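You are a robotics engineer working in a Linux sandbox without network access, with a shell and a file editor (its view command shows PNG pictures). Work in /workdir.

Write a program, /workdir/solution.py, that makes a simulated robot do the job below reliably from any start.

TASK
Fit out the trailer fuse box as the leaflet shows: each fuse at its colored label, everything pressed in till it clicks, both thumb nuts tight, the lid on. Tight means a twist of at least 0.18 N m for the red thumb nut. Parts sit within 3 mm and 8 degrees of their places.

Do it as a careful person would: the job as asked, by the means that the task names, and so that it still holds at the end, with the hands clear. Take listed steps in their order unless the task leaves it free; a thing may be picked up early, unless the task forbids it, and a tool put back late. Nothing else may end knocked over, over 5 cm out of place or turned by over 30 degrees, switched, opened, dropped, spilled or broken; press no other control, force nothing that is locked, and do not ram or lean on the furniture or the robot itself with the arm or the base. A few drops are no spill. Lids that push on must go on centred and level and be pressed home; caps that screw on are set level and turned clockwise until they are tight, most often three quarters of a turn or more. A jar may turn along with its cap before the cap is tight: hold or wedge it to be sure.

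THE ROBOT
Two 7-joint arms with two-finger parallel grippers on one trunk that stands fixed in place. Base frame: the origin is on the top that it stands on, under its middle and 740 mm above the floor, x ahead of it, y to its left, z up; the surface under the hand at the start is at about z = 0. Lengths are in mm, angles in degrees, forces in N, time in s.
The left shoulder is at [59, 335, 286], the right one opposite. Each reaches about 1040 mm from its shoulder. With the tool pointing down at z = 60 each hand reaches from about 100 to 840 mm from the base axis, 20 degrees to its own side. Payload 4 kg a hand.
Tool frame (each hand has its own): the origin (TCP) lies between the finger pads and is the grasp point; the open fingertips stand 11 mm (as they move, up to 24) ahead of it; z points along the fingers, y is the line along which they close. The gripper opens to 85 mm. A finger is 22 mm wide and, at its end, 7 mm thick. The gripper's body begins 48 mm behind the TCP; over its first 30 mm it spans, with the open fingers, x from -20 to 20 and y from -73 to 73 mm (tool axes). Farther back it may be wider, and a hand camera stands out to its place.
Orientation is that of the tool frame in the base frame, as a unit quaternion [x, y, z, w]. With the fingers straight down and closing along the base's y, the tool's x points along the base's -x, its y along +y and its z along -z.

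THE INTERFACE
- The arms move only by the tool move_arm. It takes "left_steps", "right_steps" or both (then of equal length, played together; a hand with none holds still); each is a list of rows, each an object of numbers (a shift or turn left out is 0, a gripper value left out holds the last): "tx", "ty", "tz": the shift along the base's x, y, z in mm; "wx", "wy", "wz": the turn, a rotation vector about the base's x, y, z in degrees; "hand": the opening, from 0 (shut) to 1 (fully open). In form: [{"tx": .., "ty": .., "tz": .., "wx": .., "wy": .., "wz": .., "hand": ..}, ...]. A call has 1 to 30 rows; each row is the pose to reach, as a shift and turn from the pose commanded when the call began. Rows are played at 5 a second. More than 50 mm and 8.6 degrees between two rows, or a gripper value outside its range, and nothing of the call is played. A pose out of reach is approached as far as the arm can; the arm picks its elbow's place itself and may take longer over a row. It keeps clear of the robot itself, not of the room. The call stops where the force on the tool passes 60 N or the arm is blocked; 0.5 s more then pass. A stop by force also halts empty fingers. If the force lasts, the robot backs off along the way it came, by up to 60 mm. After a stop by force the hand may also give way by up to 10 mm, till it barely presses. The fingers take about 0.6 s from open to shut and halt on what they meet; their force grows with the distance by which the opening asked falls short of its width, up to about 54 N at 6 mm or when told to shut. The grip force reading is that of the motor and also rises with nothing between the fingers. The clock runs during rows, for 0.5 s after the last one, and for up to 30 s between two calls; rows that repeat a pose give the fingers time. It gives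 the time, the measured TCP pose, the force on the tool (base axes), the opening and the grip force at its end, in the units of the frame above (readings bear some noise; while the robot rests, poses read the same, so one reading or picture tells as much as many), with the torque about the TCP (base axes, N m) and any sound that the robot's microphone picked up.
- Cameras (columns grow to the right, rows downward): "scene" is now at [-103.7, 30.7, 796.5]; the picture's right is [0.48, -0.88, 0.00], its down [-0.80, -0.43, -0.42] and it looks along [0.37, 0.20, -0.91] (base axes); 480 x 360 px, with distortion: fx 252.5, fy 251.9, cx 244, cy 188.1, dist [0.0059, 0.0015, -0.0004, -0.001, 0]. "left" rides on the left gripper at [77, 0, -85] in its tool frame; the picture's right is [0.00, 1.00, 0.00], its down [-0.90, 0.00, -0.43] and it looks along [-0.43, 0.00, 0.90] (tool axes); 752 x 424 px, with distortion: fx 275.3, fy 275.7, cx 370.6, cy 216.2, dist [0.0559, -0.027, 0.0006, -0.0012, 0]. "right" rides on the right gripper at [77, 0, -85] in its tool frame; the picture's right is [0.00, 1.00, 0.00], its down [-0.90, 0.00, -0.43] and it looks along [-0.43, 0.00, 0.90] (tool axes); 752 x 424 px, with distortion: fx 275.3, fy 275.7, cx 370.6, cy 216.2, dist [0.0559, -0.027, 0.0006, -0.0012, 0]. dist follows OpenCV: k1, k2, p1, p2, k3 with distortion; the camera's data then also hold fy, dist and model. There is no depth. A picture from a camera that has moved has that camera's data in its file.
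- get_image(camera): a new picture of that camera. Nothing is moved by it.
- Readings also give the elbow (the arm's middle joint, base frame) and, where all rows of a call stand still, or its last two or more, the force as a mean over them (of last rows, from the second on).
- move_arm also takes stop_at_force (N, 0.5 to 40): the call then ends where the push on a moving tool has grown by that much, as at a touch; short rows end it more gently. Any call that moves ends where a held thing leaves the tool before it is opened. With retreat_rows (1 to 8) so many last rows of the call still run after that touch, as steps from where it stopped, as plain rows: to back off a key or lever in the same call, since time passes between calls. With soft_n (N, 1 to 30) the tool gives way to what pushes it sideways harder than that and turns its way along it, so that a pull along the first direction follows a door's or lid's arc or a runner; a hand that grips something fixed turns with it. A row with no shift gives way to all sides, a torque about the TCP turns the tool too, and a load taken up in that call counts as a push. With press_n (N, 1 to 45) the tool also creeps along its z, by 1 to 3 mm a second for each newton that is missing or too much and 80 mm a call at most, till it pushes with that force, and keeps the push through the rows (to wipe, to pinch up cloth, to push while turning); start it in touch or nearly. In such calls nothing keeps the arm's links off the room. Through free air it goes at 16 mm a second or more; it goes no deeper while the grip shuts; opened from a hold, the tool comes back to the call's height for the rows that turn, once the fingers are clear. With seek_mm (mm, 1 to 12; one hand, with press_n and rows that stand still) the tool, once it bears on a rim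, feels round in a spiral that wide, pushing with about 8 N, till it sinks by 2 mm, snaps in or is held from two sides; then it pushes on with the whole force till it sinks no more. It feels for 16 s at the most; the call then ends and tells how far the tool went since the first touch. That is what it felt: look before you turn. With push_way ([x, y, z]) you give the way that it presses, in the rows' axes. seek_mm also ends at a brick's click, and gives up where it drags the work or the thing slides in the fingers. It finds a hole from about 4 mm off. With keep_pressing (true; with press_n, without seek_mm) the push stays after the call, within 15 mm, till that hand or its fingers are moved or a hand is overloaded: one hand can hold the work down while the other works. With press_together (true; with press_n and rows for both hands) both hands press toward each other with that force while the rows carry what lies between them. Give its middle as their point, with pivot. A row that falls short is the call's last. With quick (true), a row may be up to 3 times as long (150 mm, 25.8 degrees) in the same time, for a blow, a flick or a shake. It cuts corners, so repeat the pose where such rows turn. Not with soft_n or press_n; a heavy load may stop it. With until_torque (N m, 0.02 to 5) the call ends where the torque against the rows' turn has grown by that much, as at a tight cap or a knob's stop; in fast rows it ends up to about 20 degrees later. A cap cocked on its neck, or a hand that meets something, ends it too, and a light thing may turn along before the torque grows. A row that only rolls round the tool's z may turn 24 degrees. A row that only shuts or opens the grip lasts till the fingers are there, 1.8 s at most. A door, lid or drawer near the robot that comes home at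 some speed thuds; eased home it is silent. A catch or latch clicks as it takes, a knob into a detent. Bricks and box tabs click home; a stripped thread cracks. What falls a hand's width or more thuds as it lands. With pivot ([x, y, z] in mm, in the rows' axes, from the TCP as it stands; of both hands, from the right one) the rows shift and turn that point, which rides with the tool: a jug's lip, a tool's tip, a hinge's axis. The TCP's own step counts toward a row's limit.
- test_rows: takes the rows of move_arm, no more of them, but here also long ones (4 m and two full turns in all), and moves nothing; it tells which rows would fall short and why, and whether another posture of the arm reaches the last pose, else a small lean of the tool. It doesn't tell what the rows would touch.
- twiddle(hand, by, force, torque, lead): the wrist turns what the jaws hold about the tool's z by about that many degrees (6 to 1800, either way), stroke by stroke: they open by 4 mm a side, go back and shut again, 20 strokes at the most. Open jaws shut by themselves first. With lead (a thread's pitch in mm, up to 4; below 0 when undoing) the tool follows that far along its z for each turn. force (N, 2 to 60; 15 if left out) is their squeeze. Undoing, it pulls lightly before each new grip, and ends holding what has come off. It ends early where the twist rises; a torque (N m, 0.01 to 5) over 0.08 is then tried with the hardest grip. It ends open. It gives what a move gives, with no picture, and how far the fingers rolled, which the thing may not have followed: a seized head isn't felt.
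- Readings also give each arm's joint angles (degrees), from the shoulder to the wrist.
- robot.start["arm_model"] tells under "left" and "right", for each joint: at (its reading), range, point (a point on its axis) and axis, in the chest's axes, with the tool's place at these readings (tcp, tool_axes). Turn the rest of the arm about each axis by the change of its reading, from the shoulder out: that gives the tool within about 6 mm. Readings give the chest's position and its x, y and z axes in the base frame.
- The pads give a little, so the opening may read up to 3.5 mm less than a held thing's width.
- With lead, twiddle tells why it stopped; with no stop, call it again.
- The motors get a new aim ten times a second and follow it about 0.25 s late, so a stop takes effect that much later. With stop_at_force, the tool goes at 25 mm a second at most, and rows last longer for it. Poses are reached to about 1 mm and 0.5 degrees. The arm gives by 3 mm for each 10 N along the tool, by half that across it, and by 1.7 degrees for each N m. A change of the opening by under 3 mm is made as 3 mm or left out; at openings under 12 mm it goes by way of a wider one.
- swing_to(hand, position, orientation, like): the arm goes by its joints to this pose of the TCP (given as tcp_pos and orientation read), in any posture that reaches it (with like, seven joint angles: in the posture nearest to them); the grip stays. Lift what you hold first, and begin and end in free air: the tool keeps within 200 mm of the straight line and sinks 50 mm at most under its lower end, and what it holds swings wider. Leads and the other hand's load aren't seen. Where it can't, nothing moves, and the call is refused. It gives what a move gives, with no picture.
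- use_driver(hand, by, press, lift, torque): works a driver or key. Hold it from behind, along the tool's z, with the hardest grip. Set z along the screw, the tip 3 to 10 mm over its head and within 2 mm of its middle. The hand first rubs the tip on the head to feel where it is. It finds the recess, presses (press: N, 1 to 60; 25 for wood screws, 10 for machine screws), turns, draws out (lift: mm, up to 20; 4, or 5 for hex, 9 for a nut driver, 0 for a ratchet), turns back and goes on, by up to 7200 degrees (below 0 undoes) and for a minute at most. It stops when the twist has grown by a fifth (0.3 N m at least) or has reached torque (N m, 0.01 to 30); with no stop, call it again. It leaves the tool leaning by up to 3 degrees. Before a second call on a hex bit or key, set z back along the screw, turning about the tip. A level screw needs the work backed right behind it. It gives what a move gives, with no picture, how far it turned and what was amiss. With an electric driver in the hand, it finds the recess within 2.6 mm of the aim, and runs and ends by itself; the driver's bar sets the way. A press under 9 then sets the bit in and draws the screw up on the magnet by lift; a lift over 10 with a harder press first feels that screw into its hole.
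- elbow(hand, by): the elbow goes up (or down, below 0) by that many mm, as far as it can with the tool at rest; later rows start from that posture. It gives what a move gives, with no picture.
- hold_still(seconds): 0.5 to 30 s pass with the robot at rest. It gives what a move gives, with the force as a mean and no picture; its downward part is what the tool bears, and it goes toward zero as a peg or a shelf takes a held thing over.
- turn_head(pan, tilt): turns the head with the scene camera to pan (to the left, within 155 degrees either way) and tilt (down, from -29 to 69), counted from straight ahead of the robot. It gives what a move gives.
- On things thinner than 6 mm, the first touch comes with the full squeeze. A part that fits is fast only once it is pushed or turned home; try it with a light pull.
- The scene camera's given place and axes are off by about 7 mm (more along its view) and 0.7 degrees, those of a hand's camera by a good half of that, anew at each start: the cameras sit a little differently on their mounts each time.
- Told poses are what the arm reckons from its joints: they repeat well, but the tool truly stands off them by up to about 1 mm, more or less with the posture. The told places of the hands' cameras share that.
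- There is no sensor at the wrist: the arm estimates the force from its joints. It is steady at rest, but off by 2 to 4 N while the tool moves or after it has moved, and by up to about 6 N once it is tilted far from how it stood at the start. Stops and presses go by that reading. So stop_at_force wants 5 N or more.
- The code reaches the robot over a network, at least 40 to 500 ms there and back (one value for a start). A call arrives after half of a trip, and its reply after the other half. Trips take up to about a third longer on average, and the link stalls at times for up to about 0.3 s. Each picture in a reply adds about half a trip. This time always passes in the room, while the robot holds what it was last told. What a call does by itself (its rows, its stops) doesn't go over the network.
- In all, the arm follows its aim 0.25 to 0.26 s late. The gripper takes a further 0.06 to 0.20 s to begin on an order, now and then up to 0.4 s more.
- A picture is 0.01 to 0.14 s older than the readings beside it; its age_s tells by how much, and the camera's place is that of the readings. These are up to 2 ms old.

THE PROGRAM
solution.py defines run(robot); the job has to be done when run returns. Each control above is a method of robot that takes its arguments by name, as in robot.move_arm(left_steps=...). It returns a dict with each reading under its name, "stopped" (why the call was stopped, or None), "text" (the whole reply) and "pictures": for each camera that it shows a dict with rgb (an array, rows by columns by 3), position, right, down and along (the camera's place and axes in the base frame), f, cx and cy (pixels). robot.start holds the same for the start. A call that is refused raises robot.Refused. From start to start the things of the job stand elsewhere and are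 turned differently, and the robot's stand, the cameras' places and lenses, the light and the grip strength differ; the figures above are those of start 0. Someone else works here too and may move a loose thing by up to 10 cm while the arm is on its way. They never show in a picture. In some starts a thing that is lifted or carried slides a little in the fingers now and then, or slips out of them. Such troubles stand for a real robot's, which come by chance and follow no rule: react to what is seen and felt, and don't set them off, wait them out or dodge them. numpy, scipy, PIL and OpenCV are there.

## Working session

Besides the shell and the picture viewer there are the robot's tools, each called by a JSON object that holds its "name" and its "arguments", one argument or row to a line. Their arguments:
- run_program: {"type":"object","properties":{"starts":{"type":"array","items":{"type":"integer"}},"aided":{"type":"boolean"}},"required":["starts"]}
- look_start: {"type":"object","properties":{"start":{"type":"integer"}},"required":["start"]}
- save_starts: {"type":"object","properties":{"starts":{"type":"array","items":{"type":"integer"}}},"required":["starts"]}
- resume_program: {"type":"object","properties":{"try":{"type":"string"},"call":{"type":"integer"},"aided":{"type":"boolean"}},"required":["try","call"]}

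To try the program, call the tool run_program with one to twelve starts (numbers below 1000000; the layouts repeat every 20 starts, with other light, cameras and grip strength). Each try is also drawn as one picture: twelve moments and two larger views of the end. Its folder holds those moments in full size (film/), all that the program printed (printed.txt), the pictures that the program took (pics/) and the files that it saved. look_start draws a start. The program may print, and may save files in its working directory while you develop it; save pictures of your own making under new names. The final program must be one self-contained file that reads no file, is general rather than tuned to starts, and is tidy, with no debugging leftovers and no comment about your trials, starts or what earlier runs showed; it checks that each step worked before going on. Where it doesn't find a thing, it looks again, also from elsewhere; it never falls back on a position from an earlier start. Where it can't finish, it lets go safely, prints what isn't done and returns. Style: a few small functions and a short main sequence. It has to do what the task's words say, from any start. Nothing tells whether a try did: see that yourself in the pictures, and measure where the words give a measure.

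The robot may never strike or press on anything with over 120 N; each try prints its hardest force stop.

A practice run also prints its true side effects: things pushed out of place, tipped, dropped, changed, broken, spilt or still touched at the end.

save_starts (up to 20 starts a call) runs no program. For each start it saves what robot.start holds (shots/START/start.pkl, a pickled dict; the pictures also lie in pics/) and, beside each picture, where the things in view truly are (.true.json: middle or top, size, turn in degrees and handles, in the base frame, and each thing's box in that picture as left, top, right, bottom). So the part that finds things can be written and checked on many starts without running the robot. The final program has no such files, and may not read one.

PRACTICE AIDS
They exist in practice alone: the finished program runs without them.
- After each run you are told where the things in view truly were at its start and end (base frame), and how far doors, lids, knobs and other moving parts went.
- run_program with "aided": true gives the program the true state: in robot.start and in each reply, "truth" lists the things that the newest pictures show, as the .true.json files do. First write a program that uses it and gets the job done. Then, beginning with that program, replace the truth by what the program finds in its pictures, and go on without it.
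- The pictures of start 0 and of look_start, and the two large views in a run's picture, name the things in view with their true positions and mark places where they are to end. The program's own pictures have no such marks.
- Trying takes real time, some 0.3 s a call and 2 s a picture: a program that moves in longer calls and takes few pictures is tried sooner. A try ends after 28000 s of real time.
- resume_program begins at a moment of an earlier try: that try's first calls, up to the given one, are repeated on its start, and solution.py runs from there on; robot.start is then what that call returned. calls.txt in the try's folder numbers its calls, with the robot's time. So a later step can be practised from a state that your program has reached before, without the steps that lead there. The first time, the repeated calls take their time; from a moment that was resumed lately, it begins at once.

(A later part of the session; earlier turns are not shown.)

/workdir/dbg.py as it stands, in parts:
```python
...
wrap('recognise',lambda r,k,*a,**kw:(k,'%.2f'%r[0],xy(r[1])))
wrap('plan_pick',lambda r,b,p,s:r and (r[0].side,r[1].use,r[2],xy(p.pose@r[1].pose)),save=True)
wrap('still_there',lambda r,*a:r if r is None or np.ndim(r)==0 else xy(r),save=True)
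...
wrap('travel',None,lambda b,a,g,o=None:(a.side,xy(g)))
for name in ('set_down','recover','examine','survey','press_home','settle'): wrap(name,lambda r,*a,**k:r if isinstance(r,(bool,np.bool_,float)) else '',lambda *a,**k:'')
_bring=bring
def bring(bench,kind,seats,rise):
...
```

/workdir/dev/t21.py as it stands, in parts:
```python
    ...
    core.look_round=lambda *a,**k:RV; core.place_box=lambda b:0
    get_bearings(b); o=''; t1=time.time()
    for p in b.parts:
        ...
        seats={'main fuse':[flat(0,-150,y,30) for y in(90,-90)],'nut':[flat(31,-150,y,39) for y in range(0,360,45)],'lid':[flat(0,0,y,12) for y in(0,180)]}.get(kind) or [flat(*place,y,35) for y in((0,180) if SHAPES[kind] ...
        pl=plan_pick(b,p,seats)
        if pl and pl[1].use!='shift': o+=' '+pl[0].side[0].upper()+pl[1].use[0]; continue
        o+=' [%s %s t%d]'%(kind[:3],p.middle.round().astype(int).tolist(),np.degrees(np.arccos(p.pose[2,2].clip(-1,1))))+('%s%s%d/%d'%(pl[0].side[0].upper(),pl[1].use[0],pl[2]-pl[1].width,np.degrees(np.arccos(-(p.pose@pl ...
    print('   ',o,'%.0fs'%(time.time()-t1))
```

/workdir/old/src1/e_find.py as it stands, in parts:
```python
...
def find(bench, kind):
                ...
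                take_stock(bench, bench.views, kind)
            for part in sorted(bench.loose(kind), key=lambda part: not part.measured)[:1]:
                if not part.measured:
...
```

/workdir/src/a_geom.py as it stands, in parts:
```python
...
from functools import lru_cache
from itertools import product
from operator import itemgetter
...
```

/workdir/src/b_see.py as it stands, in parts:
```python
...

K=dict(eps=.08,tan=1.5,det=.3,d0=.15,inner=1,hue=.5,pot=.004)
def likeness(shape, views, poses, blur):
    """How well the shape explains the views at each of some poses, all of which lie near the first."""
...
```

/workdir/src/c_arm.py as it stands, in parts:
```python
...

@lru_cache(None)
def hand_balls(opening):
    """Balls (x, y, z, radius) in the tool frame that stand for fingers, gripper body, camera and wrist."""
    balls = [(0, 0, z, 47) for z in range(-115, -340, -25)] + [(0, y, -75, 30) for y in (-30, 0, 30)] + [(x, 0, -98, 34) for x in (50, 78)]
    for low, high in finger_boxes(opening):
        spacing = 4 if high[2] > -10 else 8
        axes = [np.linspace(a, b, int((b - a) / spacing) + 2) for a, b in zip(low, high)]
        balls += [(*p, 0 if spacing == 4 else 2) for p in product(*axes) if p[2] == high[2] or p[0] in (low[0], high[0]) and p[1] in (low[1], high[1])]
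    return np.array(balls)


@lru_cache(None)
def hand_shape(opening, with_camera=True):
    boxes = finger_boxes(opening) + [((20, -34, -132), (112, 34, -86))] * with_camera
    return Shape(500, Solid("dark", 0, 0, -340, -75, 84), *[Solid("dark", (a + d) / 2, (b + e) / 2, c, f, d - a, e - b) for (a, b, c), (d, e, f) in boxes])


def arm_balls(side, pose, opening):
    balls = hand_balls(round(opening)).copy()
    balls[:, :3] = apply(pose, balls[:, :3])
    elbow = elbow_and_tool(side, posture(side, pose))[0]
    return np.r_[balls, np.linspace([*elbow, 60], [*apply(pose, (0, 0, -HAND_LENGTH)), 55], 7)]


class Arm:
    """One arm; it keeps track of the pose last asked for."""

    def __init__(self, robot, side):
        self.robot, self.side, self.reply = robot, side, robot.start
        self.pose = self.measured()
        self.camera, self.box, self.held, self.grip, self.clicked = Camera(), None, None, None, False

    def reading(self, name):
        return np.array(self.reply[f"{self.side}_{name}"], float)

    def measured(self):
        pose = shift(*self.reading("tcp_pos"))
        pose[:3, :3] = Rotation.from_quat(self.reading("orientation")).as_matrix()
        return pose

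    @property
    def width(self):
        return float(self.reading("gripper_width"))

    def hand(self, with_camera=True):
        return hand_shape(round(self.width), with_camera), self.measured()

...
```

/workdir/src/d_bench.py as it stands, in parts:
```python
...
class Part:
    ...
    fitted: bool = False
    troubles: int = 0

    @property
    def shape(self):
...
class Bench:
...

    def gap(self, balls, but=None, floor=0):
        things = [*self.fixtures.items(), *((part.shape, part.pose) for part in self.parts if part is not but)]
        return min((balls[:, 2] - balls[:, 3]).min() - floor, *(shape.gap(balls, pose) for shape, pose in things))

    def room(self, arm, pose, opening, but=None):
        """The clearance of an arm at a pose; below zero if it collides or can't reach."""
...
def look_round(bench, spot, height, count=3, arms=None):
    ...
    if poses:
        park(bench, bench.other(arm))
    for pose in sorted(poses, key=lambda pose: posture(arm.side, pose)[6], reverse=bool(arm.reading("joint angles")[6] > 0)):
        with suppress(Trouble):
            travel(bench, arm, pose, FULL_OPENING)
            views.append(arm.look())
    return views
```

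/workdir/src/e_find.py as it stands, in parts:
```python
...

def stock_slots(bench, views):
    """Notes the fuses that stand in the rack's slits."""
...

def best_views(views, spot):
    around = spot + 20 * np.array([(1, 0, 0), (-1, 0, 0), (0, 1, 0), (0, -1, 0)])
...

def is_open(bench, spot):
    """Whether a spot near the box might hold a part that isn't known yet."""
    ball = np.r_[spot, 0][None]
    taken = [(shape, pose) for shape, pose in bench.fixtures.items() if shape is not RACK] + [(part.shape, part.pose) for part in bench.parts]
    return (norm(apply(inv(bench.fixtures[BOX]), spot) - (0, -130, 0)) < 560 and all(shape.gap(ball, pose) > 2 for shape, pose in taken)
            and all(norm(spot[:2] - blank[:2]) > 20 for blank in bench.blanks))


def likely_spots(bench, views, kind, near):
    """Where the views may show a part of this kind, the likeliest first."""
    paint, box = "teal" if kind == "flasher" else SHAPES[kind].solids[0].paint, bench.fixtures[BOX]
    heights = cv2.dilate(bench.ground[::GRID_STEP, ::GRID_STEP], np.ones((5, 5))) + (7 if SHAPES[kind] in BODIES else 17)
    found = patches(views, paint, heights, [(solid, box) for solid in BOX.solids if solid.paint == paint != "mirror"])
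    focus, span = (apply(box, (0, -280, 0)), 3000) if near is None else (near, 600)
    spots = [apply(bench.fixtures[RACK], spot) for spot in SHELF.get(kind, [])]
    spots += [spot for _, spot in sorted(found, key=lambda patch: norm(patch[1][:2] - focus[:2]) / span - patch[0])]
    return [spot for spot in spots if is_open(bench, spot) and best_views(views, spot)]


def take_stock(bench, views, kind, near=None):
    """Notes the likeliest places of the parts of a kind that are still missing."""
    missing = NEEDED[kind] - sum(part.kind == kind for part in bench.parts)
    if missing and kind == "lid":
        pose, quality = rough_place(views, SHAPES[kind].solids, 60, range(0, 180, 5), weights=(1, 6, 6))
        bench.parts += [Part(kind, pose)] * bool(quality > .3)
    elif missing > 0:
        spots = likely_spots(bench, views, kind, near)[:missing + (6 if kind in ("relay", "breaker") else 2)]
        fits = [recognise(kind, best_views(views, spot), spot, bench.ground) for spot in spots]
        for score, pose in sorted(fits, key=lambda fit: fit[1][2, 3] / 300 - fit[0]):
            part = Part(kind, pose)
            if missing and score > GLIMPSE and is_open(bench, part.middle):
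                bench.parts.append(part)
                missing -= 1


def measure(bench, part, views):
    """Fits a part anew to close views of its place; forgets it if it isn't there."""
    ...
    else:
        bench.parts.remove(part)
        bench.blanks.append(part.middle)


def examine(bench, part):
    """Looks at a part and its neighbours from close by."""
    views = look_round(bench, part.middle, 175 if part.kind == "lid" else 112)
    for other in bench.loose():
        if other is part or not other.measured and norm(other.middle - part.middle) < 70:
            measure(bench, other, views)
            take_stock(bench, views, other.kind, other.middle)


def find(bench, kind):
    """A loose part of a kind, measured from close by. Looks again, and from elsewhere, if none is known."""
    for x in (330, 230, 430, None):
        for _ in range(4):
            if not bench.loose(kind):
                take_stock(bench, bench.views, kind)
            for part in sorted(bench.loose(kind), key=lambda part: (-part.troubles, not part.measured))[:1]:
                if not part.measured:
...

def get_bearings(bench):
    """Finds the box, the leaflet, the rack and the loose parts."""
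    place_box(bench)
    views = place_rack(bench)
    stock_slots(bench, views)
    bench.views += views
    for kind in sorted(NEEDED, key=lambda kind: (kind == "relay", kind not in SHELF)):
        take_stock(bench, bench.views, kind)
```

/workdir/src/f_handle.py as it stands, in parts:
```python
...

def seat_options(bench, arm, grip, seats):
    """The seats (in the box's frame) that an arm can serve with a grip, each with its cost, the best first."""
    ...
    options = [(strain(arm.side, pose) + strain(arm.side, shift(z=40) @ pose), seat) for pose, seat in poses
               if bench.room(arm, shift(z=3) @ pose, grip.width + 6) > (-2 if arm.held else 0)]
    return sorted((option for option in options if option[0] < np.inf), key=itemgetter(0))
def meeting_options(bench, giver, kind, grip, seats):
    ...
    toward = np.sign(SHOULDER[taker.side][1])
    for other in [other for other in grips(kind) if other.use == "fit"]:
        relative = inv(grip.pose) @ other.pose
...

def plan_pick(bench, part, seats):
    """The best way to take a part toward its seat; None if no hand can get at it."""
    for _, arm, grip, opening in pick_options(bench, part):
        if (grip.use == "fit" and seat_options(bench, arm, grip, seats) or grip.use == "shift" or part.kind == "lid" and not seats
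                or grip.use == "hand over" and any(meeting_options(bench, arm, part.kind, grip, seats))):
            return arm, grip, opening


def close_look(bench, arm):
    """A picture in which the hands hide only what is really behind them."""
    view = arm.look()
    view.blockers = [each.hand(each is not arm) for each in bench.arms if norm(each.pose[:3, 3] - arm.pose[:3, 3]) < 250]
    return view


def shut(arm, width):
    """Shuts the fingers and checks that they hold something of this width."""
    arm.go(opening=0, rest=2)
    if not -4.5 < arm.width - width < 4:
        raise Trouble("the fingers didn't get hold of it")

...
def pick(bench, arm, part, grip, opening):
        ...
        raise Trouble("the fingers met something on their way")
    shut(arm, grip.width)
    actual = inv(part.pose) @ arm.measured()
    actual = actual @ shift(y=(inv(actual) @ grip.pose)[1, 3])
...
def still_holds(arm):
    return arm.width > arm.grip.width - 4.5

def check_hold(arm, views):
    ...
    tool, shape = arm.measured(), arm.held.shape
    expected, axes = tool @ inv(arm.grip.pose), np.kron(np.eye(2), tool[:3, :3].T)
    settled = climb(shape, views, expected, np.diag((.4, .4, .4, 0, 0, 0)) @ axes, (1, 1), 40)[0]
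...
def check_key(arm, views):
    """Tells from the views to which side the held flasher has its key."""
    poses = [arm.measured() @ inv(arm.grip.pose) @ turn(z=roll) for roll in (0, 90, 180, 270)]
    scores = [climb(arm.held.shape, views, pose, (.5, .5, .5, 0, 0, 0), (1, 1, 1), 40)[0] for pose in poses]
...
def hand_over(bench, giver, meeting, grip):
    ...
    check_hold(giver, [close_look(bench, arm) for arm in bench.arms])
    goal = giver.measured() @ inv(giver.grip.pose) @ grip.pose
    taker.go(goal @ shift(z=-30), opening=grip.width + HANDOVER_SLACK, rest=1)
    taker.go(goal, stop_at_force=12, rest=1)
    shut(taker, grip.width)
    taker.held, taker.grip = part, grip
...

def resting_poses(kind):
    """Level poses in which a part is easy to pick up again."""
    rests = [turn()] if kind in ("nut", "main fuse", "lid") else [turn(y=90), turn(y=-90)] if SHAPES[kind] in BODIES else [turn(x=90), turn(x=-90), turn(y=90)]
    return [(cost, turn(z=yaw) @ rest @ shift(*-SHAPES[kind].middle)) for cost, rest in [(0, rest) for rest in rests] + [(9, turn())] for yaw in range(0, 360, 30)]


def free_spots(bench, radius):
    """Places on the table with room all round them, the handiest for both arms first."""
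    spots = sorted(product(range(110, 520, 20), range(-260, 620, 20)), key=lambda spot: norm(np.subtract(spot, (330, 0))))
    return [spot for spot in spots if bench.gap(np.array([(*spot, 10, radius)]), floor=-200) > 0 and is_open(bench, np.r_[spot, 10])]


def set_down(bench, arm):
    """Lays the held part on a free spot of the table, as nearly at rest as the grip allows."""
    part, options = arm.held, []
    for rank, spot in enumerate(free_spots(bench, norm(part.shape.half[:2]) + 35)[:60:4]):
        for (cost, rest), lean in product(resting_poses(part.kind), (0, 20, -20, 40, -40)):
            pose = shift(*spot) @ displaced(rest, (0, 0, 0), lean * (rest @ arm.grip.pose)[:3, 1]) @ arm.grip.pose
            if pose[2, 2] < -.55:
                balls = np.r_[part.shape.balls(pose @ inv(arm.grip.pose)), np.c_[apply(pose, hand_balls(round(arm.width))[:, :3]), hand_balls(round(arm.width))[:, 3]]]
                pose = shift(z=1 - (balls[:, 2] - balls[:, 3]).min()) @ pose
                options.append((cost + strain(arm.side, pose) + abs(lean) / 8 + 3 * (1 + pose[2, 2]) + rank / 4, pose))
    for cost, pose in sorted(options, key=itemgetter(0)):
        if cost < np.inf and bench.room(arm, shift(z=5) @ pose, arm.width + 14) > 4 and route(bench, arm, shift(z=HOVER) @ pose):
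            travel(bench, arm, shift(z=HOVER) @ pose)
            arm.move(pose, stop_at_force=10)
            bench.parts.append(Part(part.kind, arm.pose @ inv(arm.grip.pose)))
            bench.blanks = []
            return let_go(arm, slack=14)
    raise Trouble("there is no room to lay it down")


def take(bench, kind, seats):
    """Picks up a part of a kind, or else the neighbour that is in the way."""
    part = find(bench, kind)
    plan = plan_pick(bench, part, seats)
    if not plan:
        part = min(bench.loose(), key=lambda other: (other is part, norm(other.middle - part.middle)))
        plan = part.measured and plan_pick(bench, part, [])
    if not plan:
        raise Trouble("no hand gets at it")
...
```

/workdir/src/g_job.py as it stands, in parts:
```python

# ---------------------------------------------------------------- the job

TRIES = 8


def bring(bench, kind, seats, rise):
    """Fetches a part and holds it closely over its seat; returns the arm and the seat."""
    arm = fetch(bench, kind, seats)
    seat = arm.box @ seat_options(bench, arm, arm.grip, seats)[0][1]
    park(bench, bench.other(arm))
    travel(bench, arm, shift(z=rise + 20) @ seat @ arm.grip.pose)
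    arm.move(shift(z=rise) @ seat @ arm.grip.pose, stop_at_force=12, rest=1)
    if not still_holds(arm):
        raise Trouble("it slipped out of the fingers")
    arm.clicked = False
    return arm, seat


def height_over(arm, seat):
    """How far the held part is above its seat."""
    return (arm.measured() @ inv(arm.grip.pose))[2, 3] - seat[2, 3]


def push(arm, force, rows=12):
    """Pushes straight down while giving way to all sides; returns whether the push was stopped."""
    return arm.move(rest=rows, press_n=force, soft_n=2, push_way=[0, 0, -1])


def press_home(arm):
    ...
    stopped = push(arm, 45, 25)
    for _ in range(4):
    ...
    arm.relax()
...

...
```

```bash
cd /workdir; cp -r src old/src2
python - <<'E'
import re
def sub(f,a,b,n=1):
    s=open(f).read(); assert s.count(a)>=1,(f,a); open(f,'w').write(s.replace(a,b) if n==0 else s.replace(a,b,n))
def cut(f,a,b,new):
    s=open(f).read(); i=s.index(a); j=s.index(b,i) if b else len(s); open(f,'w').write(s[:i]+new+s[j:])
f='src/b_see.py'
sub(f,"K=dict(eps=.08,tan=1.5,det=.3,d0=.15,inner=1,hue=.5,pot=.004)\n","")
for k,v in dict(eps='.08',tan='1.5',det='.3',d0='.15',hue='.5',pot='.004').items(): sub(f,"K['%s']"%k,v,0)

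f='src/a_geom.py'
cut(f,"SLOTS =","RACK = ",'''FUSES = [kind for kind, shape in SHAPES.items() if shape in BODIES]
RACK_PLACES = [(FUSES, x, y) for x, y in product((-25, 20), range(-92, 93, 46))] + [(["main fuse"], -78, 60), (["nut"], -78, -30), (["nut"], -78, -90)]
''')

f='src/c_arm.py'
sub(f,'''    def hand(self, with_camera''','''    @property
    def carried(self):
        """The pose of the held part."""
        return self.measured() @ inv(self.grip.pose)

    def hand(self, with_camera''')

f='src/d_bench.py'
sub(f,"    troubles: int = 0\n","    troubles: int = 0\n    tried: tuple = ()\n")
sub(f,"def gap(self, balls, but=None, floor=0):","def gap(self, balls, but=(), floor=0):")
sub(f,"if part is not but)]","if part not in but)]")
sub(f,"def room(self, arm, pose, opening, but=None):","def room(self, arm, pose, opening, but=()):")
sub(f,'''            views.append(arm.look())
    return views''','''            views.append(arm.look())
    if not views:
        raise Trouble("no hand gets a view of the place")
    return views''')

f='src/e_find.py'
cut(f,"def stock_slots","def best_views",'''def stock_rack(bench, views):
    """Notes the parts that stand at their places in the rack."""
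    for kinds, x, y in RACK_PLACES:
        place, fits = bench.fixtures[RACK] @ shift(x, y, 22), []
        for kind in kinds:
            score, pose = climb(BODIES.get(SHAPES[kind], SHAPES[kind]), best_views(views, place[:3, 3]), place, (1, 1, 0, 0, 0, 1), (2, 1, 1), 40)
            fits.append((score - .13 * (kind == "breaker"), Part(kind, pose, measured=True)))
        score, part = max(fits, key=itemgetter(0))
        if score > .11:
            bench.parts.append(part)


''')
cut(f,"def is_open","def measure(",'''def is_open(bench, spot):
    """Whether a spot near the box might hold a part that isn't known yet."""
    taken = [(shape, pose) for shape, pose in bench.fixtures.items() if shape is not RACK] + [(part.shape, part.pose) for part in bench.parts]
    return norm(apply(inv(bench.fixtures[BOX]), spot) - (0, -130, 0)) < 560 and all(shape.gap(np.r_[spot, 0][None], pose) > 2 for shape, pose in taken)


def likely_spots(bench, views, kind, near):
    """Where the views may show a part of this kind, the likeliest first."""
    paint, box = "teal" if kind == "flasher" else SHAPES[kind].solids[0].paint, bench.fixtures[BOX]
    heights = cv2.dilate(bench.ground[::GRID_STEP, ::GRID_STEP], np.ones((5, 5))) + (7 if kind in FUSES else 17)
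    found = patches(views, paint, heights, [(solid, box) for solid in BOX.solids if solid.paint == paint != "mirror"])
    focus, span = (apply(box, (0, -280, 0)), 3000) if near is None else (near, 600)
    spots = [spot for _, spot in sorted(found, key=lambda patch: norm(patch[1][:2] - focus[:2]) / span - patch[0])]
    blanks = bench.blanks if near is None else []
    return [spot for spot in spots if is_open(bench, spot) and best_views(views, spot) and all(norm((spot - blank)[:2]) > 20 for blank in blanks)]


def take_stock(bench, views, kind, near=None, least=GLIMPSE):
    """Notes the likeliest places of the parts of a kind that are still missing; fresh views, near a spot, also overrule earlier guesses."""
    missing = NEEDED[kind] - sum(part.kind == kind and (near is None or part.measured) for part in bench.parts)
    if missing > 0 and kind == "lid":
        pose, quality = rough_place(views, SHAPES[kind].solids, 60, range(0, 180, 5), weights=(1, 6, 6))
        bench.parts += [Part(kind, pose)] * bool(quality > .3)
    elif missing > 0:
        spots = likely_spots(bench, views, kind, near)[:missing + (6 if kind in ("relay", "breaker") and near is None else 2)]
        fits = [recognise(kind, best_views(views, spot), spot, bench.ground) for spot in spots]
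        for score, pose in sorted(fits, key=lambda fit: fit[1][2, 3] / 300 - fit[0]):
            part = Part(kind, pose)
            if missing and score > least and is_open(bench, part.middle):
                bench.parts.append(part)
                missing -= 1


''')
cut(f,"def examine","def find",'''def examine(bench, part):
    """Looks at a part and its neighbours from close by."""
    spot = part.middle
    views = look_round(bench, spot, 175 if part.kind == "lid" else 112)
    for kinds in ([part.kind], []):
        for other in bench.loose():
            if not other.measured and norm(other.middle - spot) < 70:
                measure(bench, other, views)
        for kind in kinds:
            take_stock(bench, views, kind, spot, CLOSE_LOOK)


''')
cut(f,"def get_bearings",None,'''def get_bearings(bench):
    """Finds the box, the leaflet, the rack and the loose parts."""
    bench.parts, bench.views = [], []
    place_box(bench)
    views = place_rack(bench)
    stock_rack(bench, views)
    bench.views += views
    for kind in sorted(NEEDED, key=lambda kind: kind == "relay"):
        take_stock(bench, bench.views, kind)
''')
sub(f,"key=lambda part: (-part.troubles, not part.measured))[:1]","key=lambda part: not part.measured)[:1]")

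f='src/f_handle.py'
cut(f,"@lru_cache(None)\ndef grips","def seat_options",'''@lru_cache(None)
def grips(kind):
    """The grips that serve to fit a part or to hand it over."""
    shape, axes, found = SHAPES[kind], np.eye(3), []
    axis, tips, width = {"relay": (1, 13, 28), "flasher": (1, 16, 28), "breaker": (0, 13, 9), "main fuse": (0, 2, 22), "nut": (0, 6, 27),
                         "lid": (0, 61, 14)}.get(kind, (0, 8.5, 9))
    for tilt in (0, 15, -15, 28, -28):
        found += make_grips("fit", axes[axis], -turn(*axes[axis] * tilt)[:3, 2], (0, 0, tips + abs(tilt) / 7), width, abs(tilt) / 5)
    if kind == "nut":
        return [replace(found[0], pose=turn(z=roll) @ found[0].pose) for roll in range(0, 360, 45)]
    for axis, sign, depth in product(*([(1,), (1, -1), (3.5, 2)] if kind in FUSES else [(0, 1), (1, -1), (7, 2)] if kind in ("relay", "flasher") else [()])):
        approach = sign * axes[1 - axis]
        tips = shape.middle * axes[axis] + depth * approach + (0, 0, 0 if kind == "relay" and axis else 2.5)
        found += make_grips("hand over", axes[axis], approach, tips, 2 * shape.half[axis], 3 + 2 * (depth < 3))
    return found


@lru_cache(None)
def shifting_grips(kind):
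    """Grips from all sides, also shallow ones and off the middle, that get a part out of an awkward place."""
    shape, found = SHAPES[kind], []
    for axis, angle, depth, aside in product(range(3), range(0, 360, 15), (7, 3.5, 1, -1.5), (0, 9, -9)):
        closing = np.eye(3)[axis]
        approach = turn(*closing * angle)[:3, :3] @ np.roll(closing, 1)
        across = np.cross(closing, approach)
        tips = (0, 0, shape.top / 2) + depth * approach + aside * across
        points = shape.edges[:, :3] - tips
        span = points[(points @ approach < 0) & (abs(points @ across) < 11.5), axis]
        if span.size and np.ptp(span) < 50:
            found += make_grips("shift", closing, approach, tips + closing * (span.min() + span.max()) / 2, np.ptp(span), abs(aside) / 4 - depth / 2 + (axis == 2))
    return found


def pick_options(bench, part, choice, least):
    """The ways to take a part with a choice of grips and a least clearance: cost, arm, grip and opening, the best first."""
    options = []
    for arm, grip in product(bench.arms, choice):
        pose = part.pose @ grip.pose
        if pose[2, 2] > -.6:
            continue
        cost = grip.cost + strain(arm.side, pose) + 6 * (1 + pose[2, 2]) + norm(arm.pose[:2, 3] - pose[:2, 3]) / 800 + 3 * part.tried.count(grip)
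        if cost < np.inf and bench.room(arm, pose, grip.width, [part]) > least and bench.room(arm, pose @ shift(z=-HOVER), grip.width + 16, [part]) > 4:
            for slack in (16, 11, 7):
                room = min(bench.room(arm, shift(z=4) @ pose, grip.width + slack, [part]), 4)
                if min(room - .3, bench.room(arm, pose, grip.width + slack, [part])) > least:
                    options.append((cost + 1.5 * (4 - room) + (16 - slack) ** 2 / 19, arm, grip, grip.width + slack))
    return sorted(options, key=itemgetter(0))


''')
sub(f,"if bench.room(arm, shift(z=3) @ pose, grip.width + 6) > (-2 if arm.held else 0)]","if bench.room(arm, shift(z=3) @ pose, grip.width + 6, bench.loose()) > (-2 if arm.held else 0)]")
sub(f,'''if other.use == "fit"]:''','''if other.use == "fit" and not other.cost]:''')
cut(f,"def plan_pick","def close_look",'''def plan_pick(bench, part, seats):
    """The best way to take a part straight toward its seat, or None."""
    for _, arm, grip, opening in pick_options(bench, part, grips(part.kind), .2):
        if part.tried.count(grip) < 2 and (seat_options(bench, arm, grip, seats) if grip.use == "fit" else any(meeting_options(bench, arm, part.kind, grip, seats))):
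            return arm, grip, opening


def plan_shift(bench, part):
    """The best way to take a part only to lay it down elsewhere, if need be with the fingers brushing something; or None."""
    for least in (.2, -2):
        for _, arm, grip, opening in pick_options(bench, part, grips("lid") if part.kind == "lid" else shifting_grips(part.kind), least):
            return arm, grip, opening


''')
sub(f,'''def shut(arm, width):
    """Shuts the fingers and checks that they hold something of this width."""
    arm.go(opening=0, rest=2)
    if not -4.5 < arm.width - width < 4:
''','''def shut(arm, grip):
    """Shuts the fingers and checks that they hold something that is as wide as it should be."""
    arm.go(opening=0, rest=2)
    if not (arm.width > 5 if grip.use == "shift" else -4.5 < arm.width - grip.width < 4):
''')
sub(f,"    shut(arm, grip.width)\n","    shut(arm, grip)\n"); sub(f,"shut(taker, grip.width)","shut(taker, grip)")
sub(f,"    park(bench, bench.other(arm))\n    travel(bench, arm, part.pose @","    part.tried += (grip,)\n    park(bench, bench.other(arm))\n    travel(bench, arm, part.pose @")
sub(f,"    bench.parts.remove(part)\n    arm.go(shift","    bench.parts.remove(part)\n    bench.blanks.append(part.middle)\n    arm.go(shift")
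sub(f,"return arm.width > arm.grip.width - 4.5","return arm.width > 5")
sub(f,"poses = [arm.measured() @ inv(arm.grip.pose) @ turn","poses = [arm.carried @ turn")
sub(f,"goal = giver.measured() @ inv(giver.grip.pose) @ grip.pose","goal = giver.carried @ grip.pose")
sub(f,"expected, axes = tool @ inv(arm.grip.pose),","expected, axes = arm.carried,")
cut(f,"def resting_poses",None,'''def resting_poses(kind):
    """Poses, each with its cost, in which a part may be left on the table."""
    shape = SHAPES[kind]
    rests = [turn(y=90), turn(y=-90)] if kind in FUSES else [turn(x=90), turn(x=-90), turn(y=90)] if kind in ("relay", "flasher") else []
    return [(cost, turn(z=yaw) @ rest @ shift(*-shape.middle)) for cost, rest in [(0, rest) for rest in rests] + [(9, turn())] for yaw in range(0, 360, 30)]


def free_spots(bench, radius):
    """Places on the table with room all round them, the roomiest and handiest for both arms first."""
    rated = [(bench.gap(np.array([(*spot, 10, radius)]), floor=-200), spot) for spot in product(range(130, 520, 30), range(-300, 700, 30))]
    return [spot for gap, spot in sorted(rated, key=lambda one: norm(np.subtract(one[1], (300, 0))) - 8 * one[0]) if gap > 0]


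def lowest(balls):
    return (balls[:, 2] - balls[:, 3]).min()


def laying_option(bench, arm, spot):
    """The best tool pose that lays the held part on a spot, as nearly at rest as the grip allows, and the part as it will lie; or None."""
    part, options = arm.held, []
    for (cost, rest), lean in product(resting_poses(part.kind), (0, 20, -20, 40, -40)):
        pose = shift(*spot, 15) @ displaced(rest, (0, 0, 0), lean * (rest @ arm.grip.pose)[:3, 1]) @ arm.grip.pose
        if pose[2, 2] < -.55 and posture(arm.side, pose) is not None:
            pose = shift(z=1 - lowest(np.r_[part.shape.balls(pose @ inv(arm.grip.pose)), arm_balls(arm.side, pose, arm.width)])) @ pose
            options.append((cost + strain(arm.side, pose) + abs(lean) / 8 + 3 * (1 + pose[2, 2]), pose, rest))
    for cost, pose, rest in sorted(options, key=itemgetter(0))[:12]:
        if cost < np.inf and bench.room(arm, shift(z=5) @ pose, arm.width + 14) > 4 and route(bench, arm, shift(z=HOVER) @ pose):
            return pose, Part(part.kind, shift(*spot, -lowest(part.shape.balls(rest))) @ rest)


def set_down(bench, arm, seats):
    """Lays the held part on the table, if possible where it can be taken toward its seat."""
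    spots = free_spots(bench, norm(arm.held.shape.half[:2]) + (10 if arm.held.kind == "lid" else 30))
    chosen = None
    for option in islice(filter(None, (laying_option(bench, arm, spot) for spot in spots[:120:4])), 10):
        chosen = chosen or option
        if not seats or plan_pick(bench, option[1], seats):
            chosen = option
            break
    if not chosen:
        raise Trouble("there is no room to lay it down")
    travel(bench, arm, shift(z=HOVER) @ chosen[0])
    arm.move(chosen[0], stop_at_force=10)
    bench.parts.insert(0, chosen[1])
    let_go(arm, slack=14)


def take(bench, kind, seats):
    """Picks up a part of a kind, or else the neighbour that is in the way."""
    part = find(bench, kind)
    plan = plan_pick(bench, part, seats) or plan_shift(bench, part)
    if not plan:
        part = min(bench.loose(), key=lambda other: (other is part, norm(other.middle - part.middle)))
        if not part.measured:
            return examine(bench, part)
        plan = plan_shift(bench, part)
    if not plan:
        raise Trouble("no hand gets at it")
    pick(bench, plan[0], part, *plan[1:])


def fetch(bench, kind, seats):
    """Gets a part of a kind into a hand that can fit it; returns that arm."""
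    for _ in range(10):
        arm = next((arm for arm in bench.arms if arm.held), None)
        use = arm and arm.held.kind == kind and arm.grip.use
        meeting = use == "hand over" and next(meeting_options(bench, arm, kind, arm.grip, seats), None)
        if not arm:
            take(bench, kind, seats)
        elif use == "fit" and seat_options(bench, arm, arm.grip, seats):
            return arm
        elif meeting:
            hand_over(bench, arm, *meeting[1:])
        else:
            set_down(bench, arm, use and seats)
    raise Trouble("it doesn't come to lie well")


def recover(bench):
    """After a trouble: backs the hands off and looks for what they have lost. A part that gives trouble twice gets a new grip."""
    for arm in sorted(bench.arms, key=lambda arm: arm.held is not None):
        arm.relax()
        if arm.held:
            arm.move(opening=0, rest=2)
        if arm.held and still_holds(arm) and not arm.move(shift(z=max(1, LOWEST_WAY - arm.pose[2, 3])) @ arm.pose, stop_at_force=40):
            arm.held.troubles += 1
            arm.grip = replace(arm.grip, use=arm.grip.use if arm.held.troubles % 2 else "shift")
        elif arm.held or arm.pose[2, 3] < 320:
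            lost, spot = arm.held, arm.pose[:3, 3] * (1, 1, 0)
            let_go(arm)
            if lost:
                take_stock(bench, look_round(bench, spot, 230), lost.kind, spot)
''')
sub('src/a_geom.py',"from itertools import product","from itertools import islice, product")
open('src/g_job.py','w').write('''

# ---------------------------------------------------------------- the job

TRIES = 8
LIGHT_PUSH, FIRM_PUSH = 8, 50
SEARCH = [(0, 0), (-1.4, 0), (1.4, 0), (0, -2), (0, 2), (-2.8, 0), (2.8, 0)]


def bring(bench, kind, seats):
    """Fetches a part and holds it closely over its seat; returns the arm and the seat."""
    arm = fetch(bench, kind, seats)
    seat = arm.box @ seat_options(bench, arm, arm.grip, seats)[0][1]
    park(bench, bench.other(arm))
    travel(bench, arm, shift(z=60 if kind == "lid" else 35) @ seat @ arm.grip.pose)
    arm.move(shift(z=15) @ seat @ arm.grip.pose, stop_at_force=12, rest=1)
    arm.clicked = False
    return arm, seat


def height_over(arm, seat):
    return arm.carried[2, 3] - seat[2, 3]


def press(arm, seat, force):
    """Pushes the held part down in small steps until it clicks or meets the force; high over its seat, less is enough to tell that it is caught.

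    Under load the arm gives way sideways too, so each step steers the part back over the seat, yielding to what guides it."""
    idle = arm.reading("force")
    for _ in range(40):
        push, height = arm.reading("force") - idle, height_over(arm, seat)
        if arm.clicked or height < -6 or push[2] > (force if height < 10 else min(force, 22)):
            break
        if arm.move(shift(*(seat[:3, 3] - arm.carried[:3, 3] + .15 * push)[:2], -1.5) @ arm.pose, rest=1):
            break
    arm.relax()


def insert(arm, seat, force):
    """Pushes the held part home, feeling round for the opening if need be: firmly until it clicks, or lightly until it is down."""
    start = shift(z=1) @ arm.pose
    for aim in (seat @ shift(*offset) for offset in SEARCH):
        if not still_holds(arm):
            raise Trouble("it slipped out of the fingers")
        arm.go(displaced(start, aim[:3, 3] - seat[:3, 3]), step=8, rest=1)
        press(arm, aim, force)
        if arm.clicked if force == FIRM_PUSH else height_over(arm, seat) < 7 and still_holds(arm):
            return
    raise Trouble("it doesn't go in")


def leave(bench, arm, pose):
    """Lets go of a part that is fitted."""
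    bench.parts.append(Part(arm.held.kind, pose, measured=True, fitted=True))
    with suppress(Trouble):
        let_go(arm)


def fit(bench, kind, place, yaws, height, force):
    arm, seat = bring(bench, kind, [flat(*place, yaw, height) for yaw in yaws])
    insert(arm, seat, force)
    leave(bench, arm, seat)


def tighten(arm, stance):
    """Twiddles a nut down until its twist has stopped the wrist twice in a row; returns whether that came about."""
    tight = 0
    for _ in range(12):
        stopped = str(arm.note(arm.robot.twiddle(hand=arm.side, by=1800, torque=.3, lead=.25)))
        tight = tight + 1 if "twist" in stopped else 0
        arm.relax()
        if tight == 2 or "nothing" in stopped:
            return tight == 2
        arm.move(opening=40, rest=2)
        arm.move(displaced(stance, (0, 0, 0), (0, 0, heading_of(arm.pose) - heading_of(stance))), rest=1)
    return False


def screw_on(bench, stud):
    arm, seat = bring(bench, "nut", [flat(*stud, yaw, 39.3) for yaw in range(0, 360, 45)])
    insert(arm, seat, LIGHT_PUSH)
    if height_over(arm, seat) > 1.2:
        arm.move(rest=2, press_n=LIGHT_PUSH, seek_mm=4)
        arm.relax()
    if not tighten(arm, seat @ grips("nut")[0].pose):
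        raise Trouble("it didn't get tight")
    leave(bench, arm, shift(z=-7.3) @ seat)


def steps():
    """The steps in the leaflet's order: name, function and its arguments."""
    return ([("finding the things", get_bearings)]
            + [(f"{kind} at {place}", fit, kind, place, (0, 180) if kind in FUSES else (0,), 35, FIRM_PUSH) for kind, place in SOCKETS + HOLDERS]
            + [("main fuse", fit, "main fuse", (0, STUDS[0][1]), (90, -90), 30, LIGHT_PUSH)]
            + [(f"thumb nut at {stud}", screw_on, stud) for stud in STUDS]
            + [("lid", fit, "lid", (0, 0), (0, 180), 12, FIRM_PUSH)])


def attempt(bench, name, step, *arguments):
    """Tries a step several times; returns whether it was done."""
    for _ in range(TRIES):
        try:
            step(bench, *arguments)
            return True
        except Trouble as trouble:
            print(f"{name}: {trouble}")
            for _ in range(3):
                with suppress(Trouble):
                    recover(bench)
                    break
    return False


def withdraw(bench):
    """Lays down what the hands still hold and takes them out of the way."""
    for arm in bench.arms:
        with suppress(Trouble):
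            if arm.held:
                set_down(bench, arm, [])
            park(bench, arm)


def run(robot):
    bench, todo = Bench(robot), steps()
    while todo and attempt(bench, *todo[0]):
        todo.pop(0)
    withdraw(bench)
    print("Not done: " + "; ".join(step[0] for step in todo) if todo else "The fuse box is fitted out.")
''')
f='dbg.py'
sub(f,"wrap('plan_pick',","wrap('plan_shift',lambda r,b,p:r and (r[0].side,r[1].use,r[1].width,r[2],xy(p.pose@r[1].pose)),save=True)\nwrap('plan_pick',")
sub(f,"'press_home','settle')","'tighten')")
cut(f,"_bring=bring",None,'''_press=press
def press(arm,seat,force):
    global LOGF
    keep,LOGF=LOGF,None; n=NOW['n']; idle=arm.reading('force'); rl=Arm.relax; top=[]
    Arm.relax=lambda a:(top.append(a.reading('force')-idle),rl(a))[1]
    try: _press(arm,seat,force)
    finally: LOGF=keep; Arm.relax=rl
    log(' < press #%d n%d'%(NOW['n'],NOW['n']-n),arm.clicked,arm.carried[:3,3]-seat[:3,3],'F',top[0],arm.reply.get('heard') or '')
_bring=bring
def bring(bench,kind,seats):
    arm,seat=_bring(bench,kind,seats)
    if PEEK:
        v=close_look(bench,arm); log(' < peek',held(arm),'seat y%.0f'%heading_of(seat))
    return arm,seat
PEEK=True
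def run(robot):
    global LOGF
    LOGF=open('log.txt','w',buffering=1); robot=Proxy(robot); t0=time.process_time(); first=-1
    if RESUME:
        ck=undump(RESUME,robot); bench=ck['bench']; first=ck['step']; NOW.update(ck['now'])
        for a in bench.arms: a.clicked=False; a.reply=robot.start if 'clock' in robot.start else a.reply
    else: bench=Bench(robot); [setattr(a,'reply',{k:v for k,v in a.reply.items() if k!='pictures'}) for a in bench.arms]
    BENCH[0]=bench
    try:
        for i,step in enumerate(steps(),-1):
            if i<first or ONLY and i not in ONLY and i>=0: continue
            if i>=0: dump(dict(bench=bench,step=i,now=dict(NOW)),'ck_%02d.pk'%i)
            log('STEP',i,step[0],'call',NOW['n'],'clock',NOW['clock'],'cpu %.0f'%(time.process_time()-t0))
            if not attempt(bench,*step): print('Not done:',step[0]); log('NOT DONE'); FAILS.append(i)
            if len(FAILS)>=MAXFAIL: break
        withdraw(bench)
    except Exception:
        log(traceback.format_exc()); print(traceback.format_exc()[-600:])
    log('END call',NOW['n'],'clock',NOW['clock'],'cpu %.0f'%(time.process_time()-t0))
''')
E
echo "TRIES=4; MAXFAIL=2" > cfg.py; sh build.sh "dbg.py cfg.py"; python -c "import solution"; cd dev; python - <<'E'
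s=open('t21.py').read()
s=s.replace("get_bearings(b); o=''","V_=b.views; core.place_box=lambda b:setattr(b,'views',V_); get_bearings(b); o=''")
s=s.replace("pl=plan_pick(b,p,seats)\n","pl=plan_pick(b,p,seats) or plan_shift(b,p)\n").replace("pl[1].use[0]; continue","pl[1].use[0]+('~' if pl[1].use=='fit' and pl[1].cost else ''); continue")
s=s.replace("if pl else 'NONE')","+' w%d r%.1f c%.1f'%(pl[1].width,b.room(pl[0],p.pose@pl[1].pose,pl[2],[p]),pl[1].cost) if pl else 'NONE')")
open('t21.py','w').write(s)
E
sh par t21.py
```

```text
1 23s {}  breaker:99(307.5,21.1,22.0 y0.7)
     [rel [307,90,18] t90]Ls16/0 w39 r4.0 c-0.2 [fla [152,-191,14] t90]Ls16/0 w43 r9.8 c-2.5 Lh Lh Rf Rf Rf Lh Rf Rf [ora [251,111,9] t90]Rs16/0 w33 r3.2 c-0.8 Rf Rf Rf Lf Lf Lf~ 15s
3 24s {}  blue:11
     Rh Rh [rel [251,-73,16] t87]Ls16/6 w39 r4.6 c-2.5 [rel [309,88,18] t89]Ls16/0 w39 r9.6 c-2.5 Lf Rf Rf Lh [blu [467,-46,25] t39]Ls16/20 w29 r2.4 c-1.8 Lf [ora [393,72,6] t98]Ls11/7 w29 r-1.6 c0.5 Rf Rh Rf Lf Rf Lf 19s
4 22s {'relay': 1} 
     [rel [121,48,14] t89]Ls16/14 w31 r4.9 c-3.5 Lh Rh Rf Rf Rf Rf Rf Rf Lh Rf Rf Rf Lf Lf Lf~ 9s
5 25s {} 
     Rh Lh [rel [449,129,17] t96]Ls16/6 w39 r4.2 c-0.2 Rh Rf Rf Rf Lh [blu [468,-25,25] t39]Rs16/24 w29 r1.9 c-0.5 Rf [ora [358,91,10] t103]Rs7/17 w33 r0.3 c1.8 Rf Rh Rf Lf Rf Lf 14s
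6 25s {} 
     Rh Rh Lh Lh Lf Rf Rf Lh [blu [577,18,5] t90]Ls16/15 w29 r2.5 c-0.5 Lf Lh Rf Rf Rf Lf Rf Lf 10s
7 23s {}  relay:13
     [rel [306,-217,15] t95]Ls16/6 w39 r3.3 c-0.2 Rh Lh [rel [345,137,18] t90]Ls11/0 w31 r0.7 c0.5 Lf Rf Rf [ora [385,80,6] t95]Ls16/13 w33 r1.8 c0.5 Lf Lf [ora [482,82,5] t90]Ls16/15 w33 r2.8 c0.5 Rf Rf Rf Lf Rf Lf 16s
8 24s {}  flasher:3
     [rel [457,-79,14] t89]Rs16/0 w31 r4.1 c-1.2 Rh [rel [452,-445,14] t89]Rs16/0 w31 r6.9 c-1.2 Rh Rf Rf Rf Rh Rh Rf~ [ora [346,-236,5] t90]Ls16/0 w33 r3.2 c-0.8 [yel [365,-394,22] t143]Rs16/25 w29 r1.4 c0.8 Rf Rf Lf~ [nut [237,-480,32] t0]Rs15/14 w25 r4.9 c-1.8 Lf 15s
9 24s {} 
     Rh [fla [218,-433,14] t90]Rs16/15 w28 r6.2 c-3.5 Rh Lh Rf Rf Rf Rf Rh Rf [ora [407,-324,7] t85]Ls16/11 w29 r3.7 c3.0 Rf [gre [455,-492,25] t39]Rs16/35 w29 r2.6 c-1.8 Rf Rf Rf Lf 11s
11 22s {}  relay:7
     [rel [458,217,14] t90]Ls16/15 w31 r2.7 c-1.8 Rh [rel [457,-215,14] t90]Rs16/0 w39 r4.1 c-0.2 Lf Rf Rf Lf Lf Lf [ora [402,91,9] t89]Ls16/0 w33 r3.2 c-0.8 [yel [609,-4,5] t90]Rs16/15 w29 r2.5 c-0.5 Rf Rf Lf Rf Lf 17s
12 22s {} 
     Rh Rh Lh Rh Rf Rf Rf Rf Rf Rf Rh Rf Rf Rf Lf~ Rf Lf 7s
```

```bash
cd /workdir/dev; cat > t32.py <<'E'
from lib import *
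names=list(PAINTS); cand=[names.index(k) for k in ('red','orange','yellow','green','blue','white')]
for s in map(int,sys.argv[1:]):
    b,V,C,G,T=load(s); out=[]
    for kind,(x,y) in HOLDERS:
        p=apply(b.box,[(x-18.1,y+d,22.3) for d in (-12,12)]); cs=[sample(v.layer(.7),v.project(p)[None])[0] for v in C if v.sees(p).all() and BOX.visible(apply(inv(b.box),p)+(0,0,.3),(inv(b.box)@v.pose)[:3,3]).all()]
        c=np.median(np.concatenate(cs),0); out.append(names[cand[np.argmin(norm(PAINT_HUES[cand]-c[1:3],axis=1))]][0])
    print(s,''.join(out),end='; ')
E
sh par t32.py
```

```text
1 gywobroygw; 3 gywobroygw; 4 gywobroygw; 5 gywobroygw; 6 gywobroygw; 7 gywobroygw; 8 gywobroygw; 9 gywobroygw; 11 gywobroygw; 12 gywobroygw; 
```

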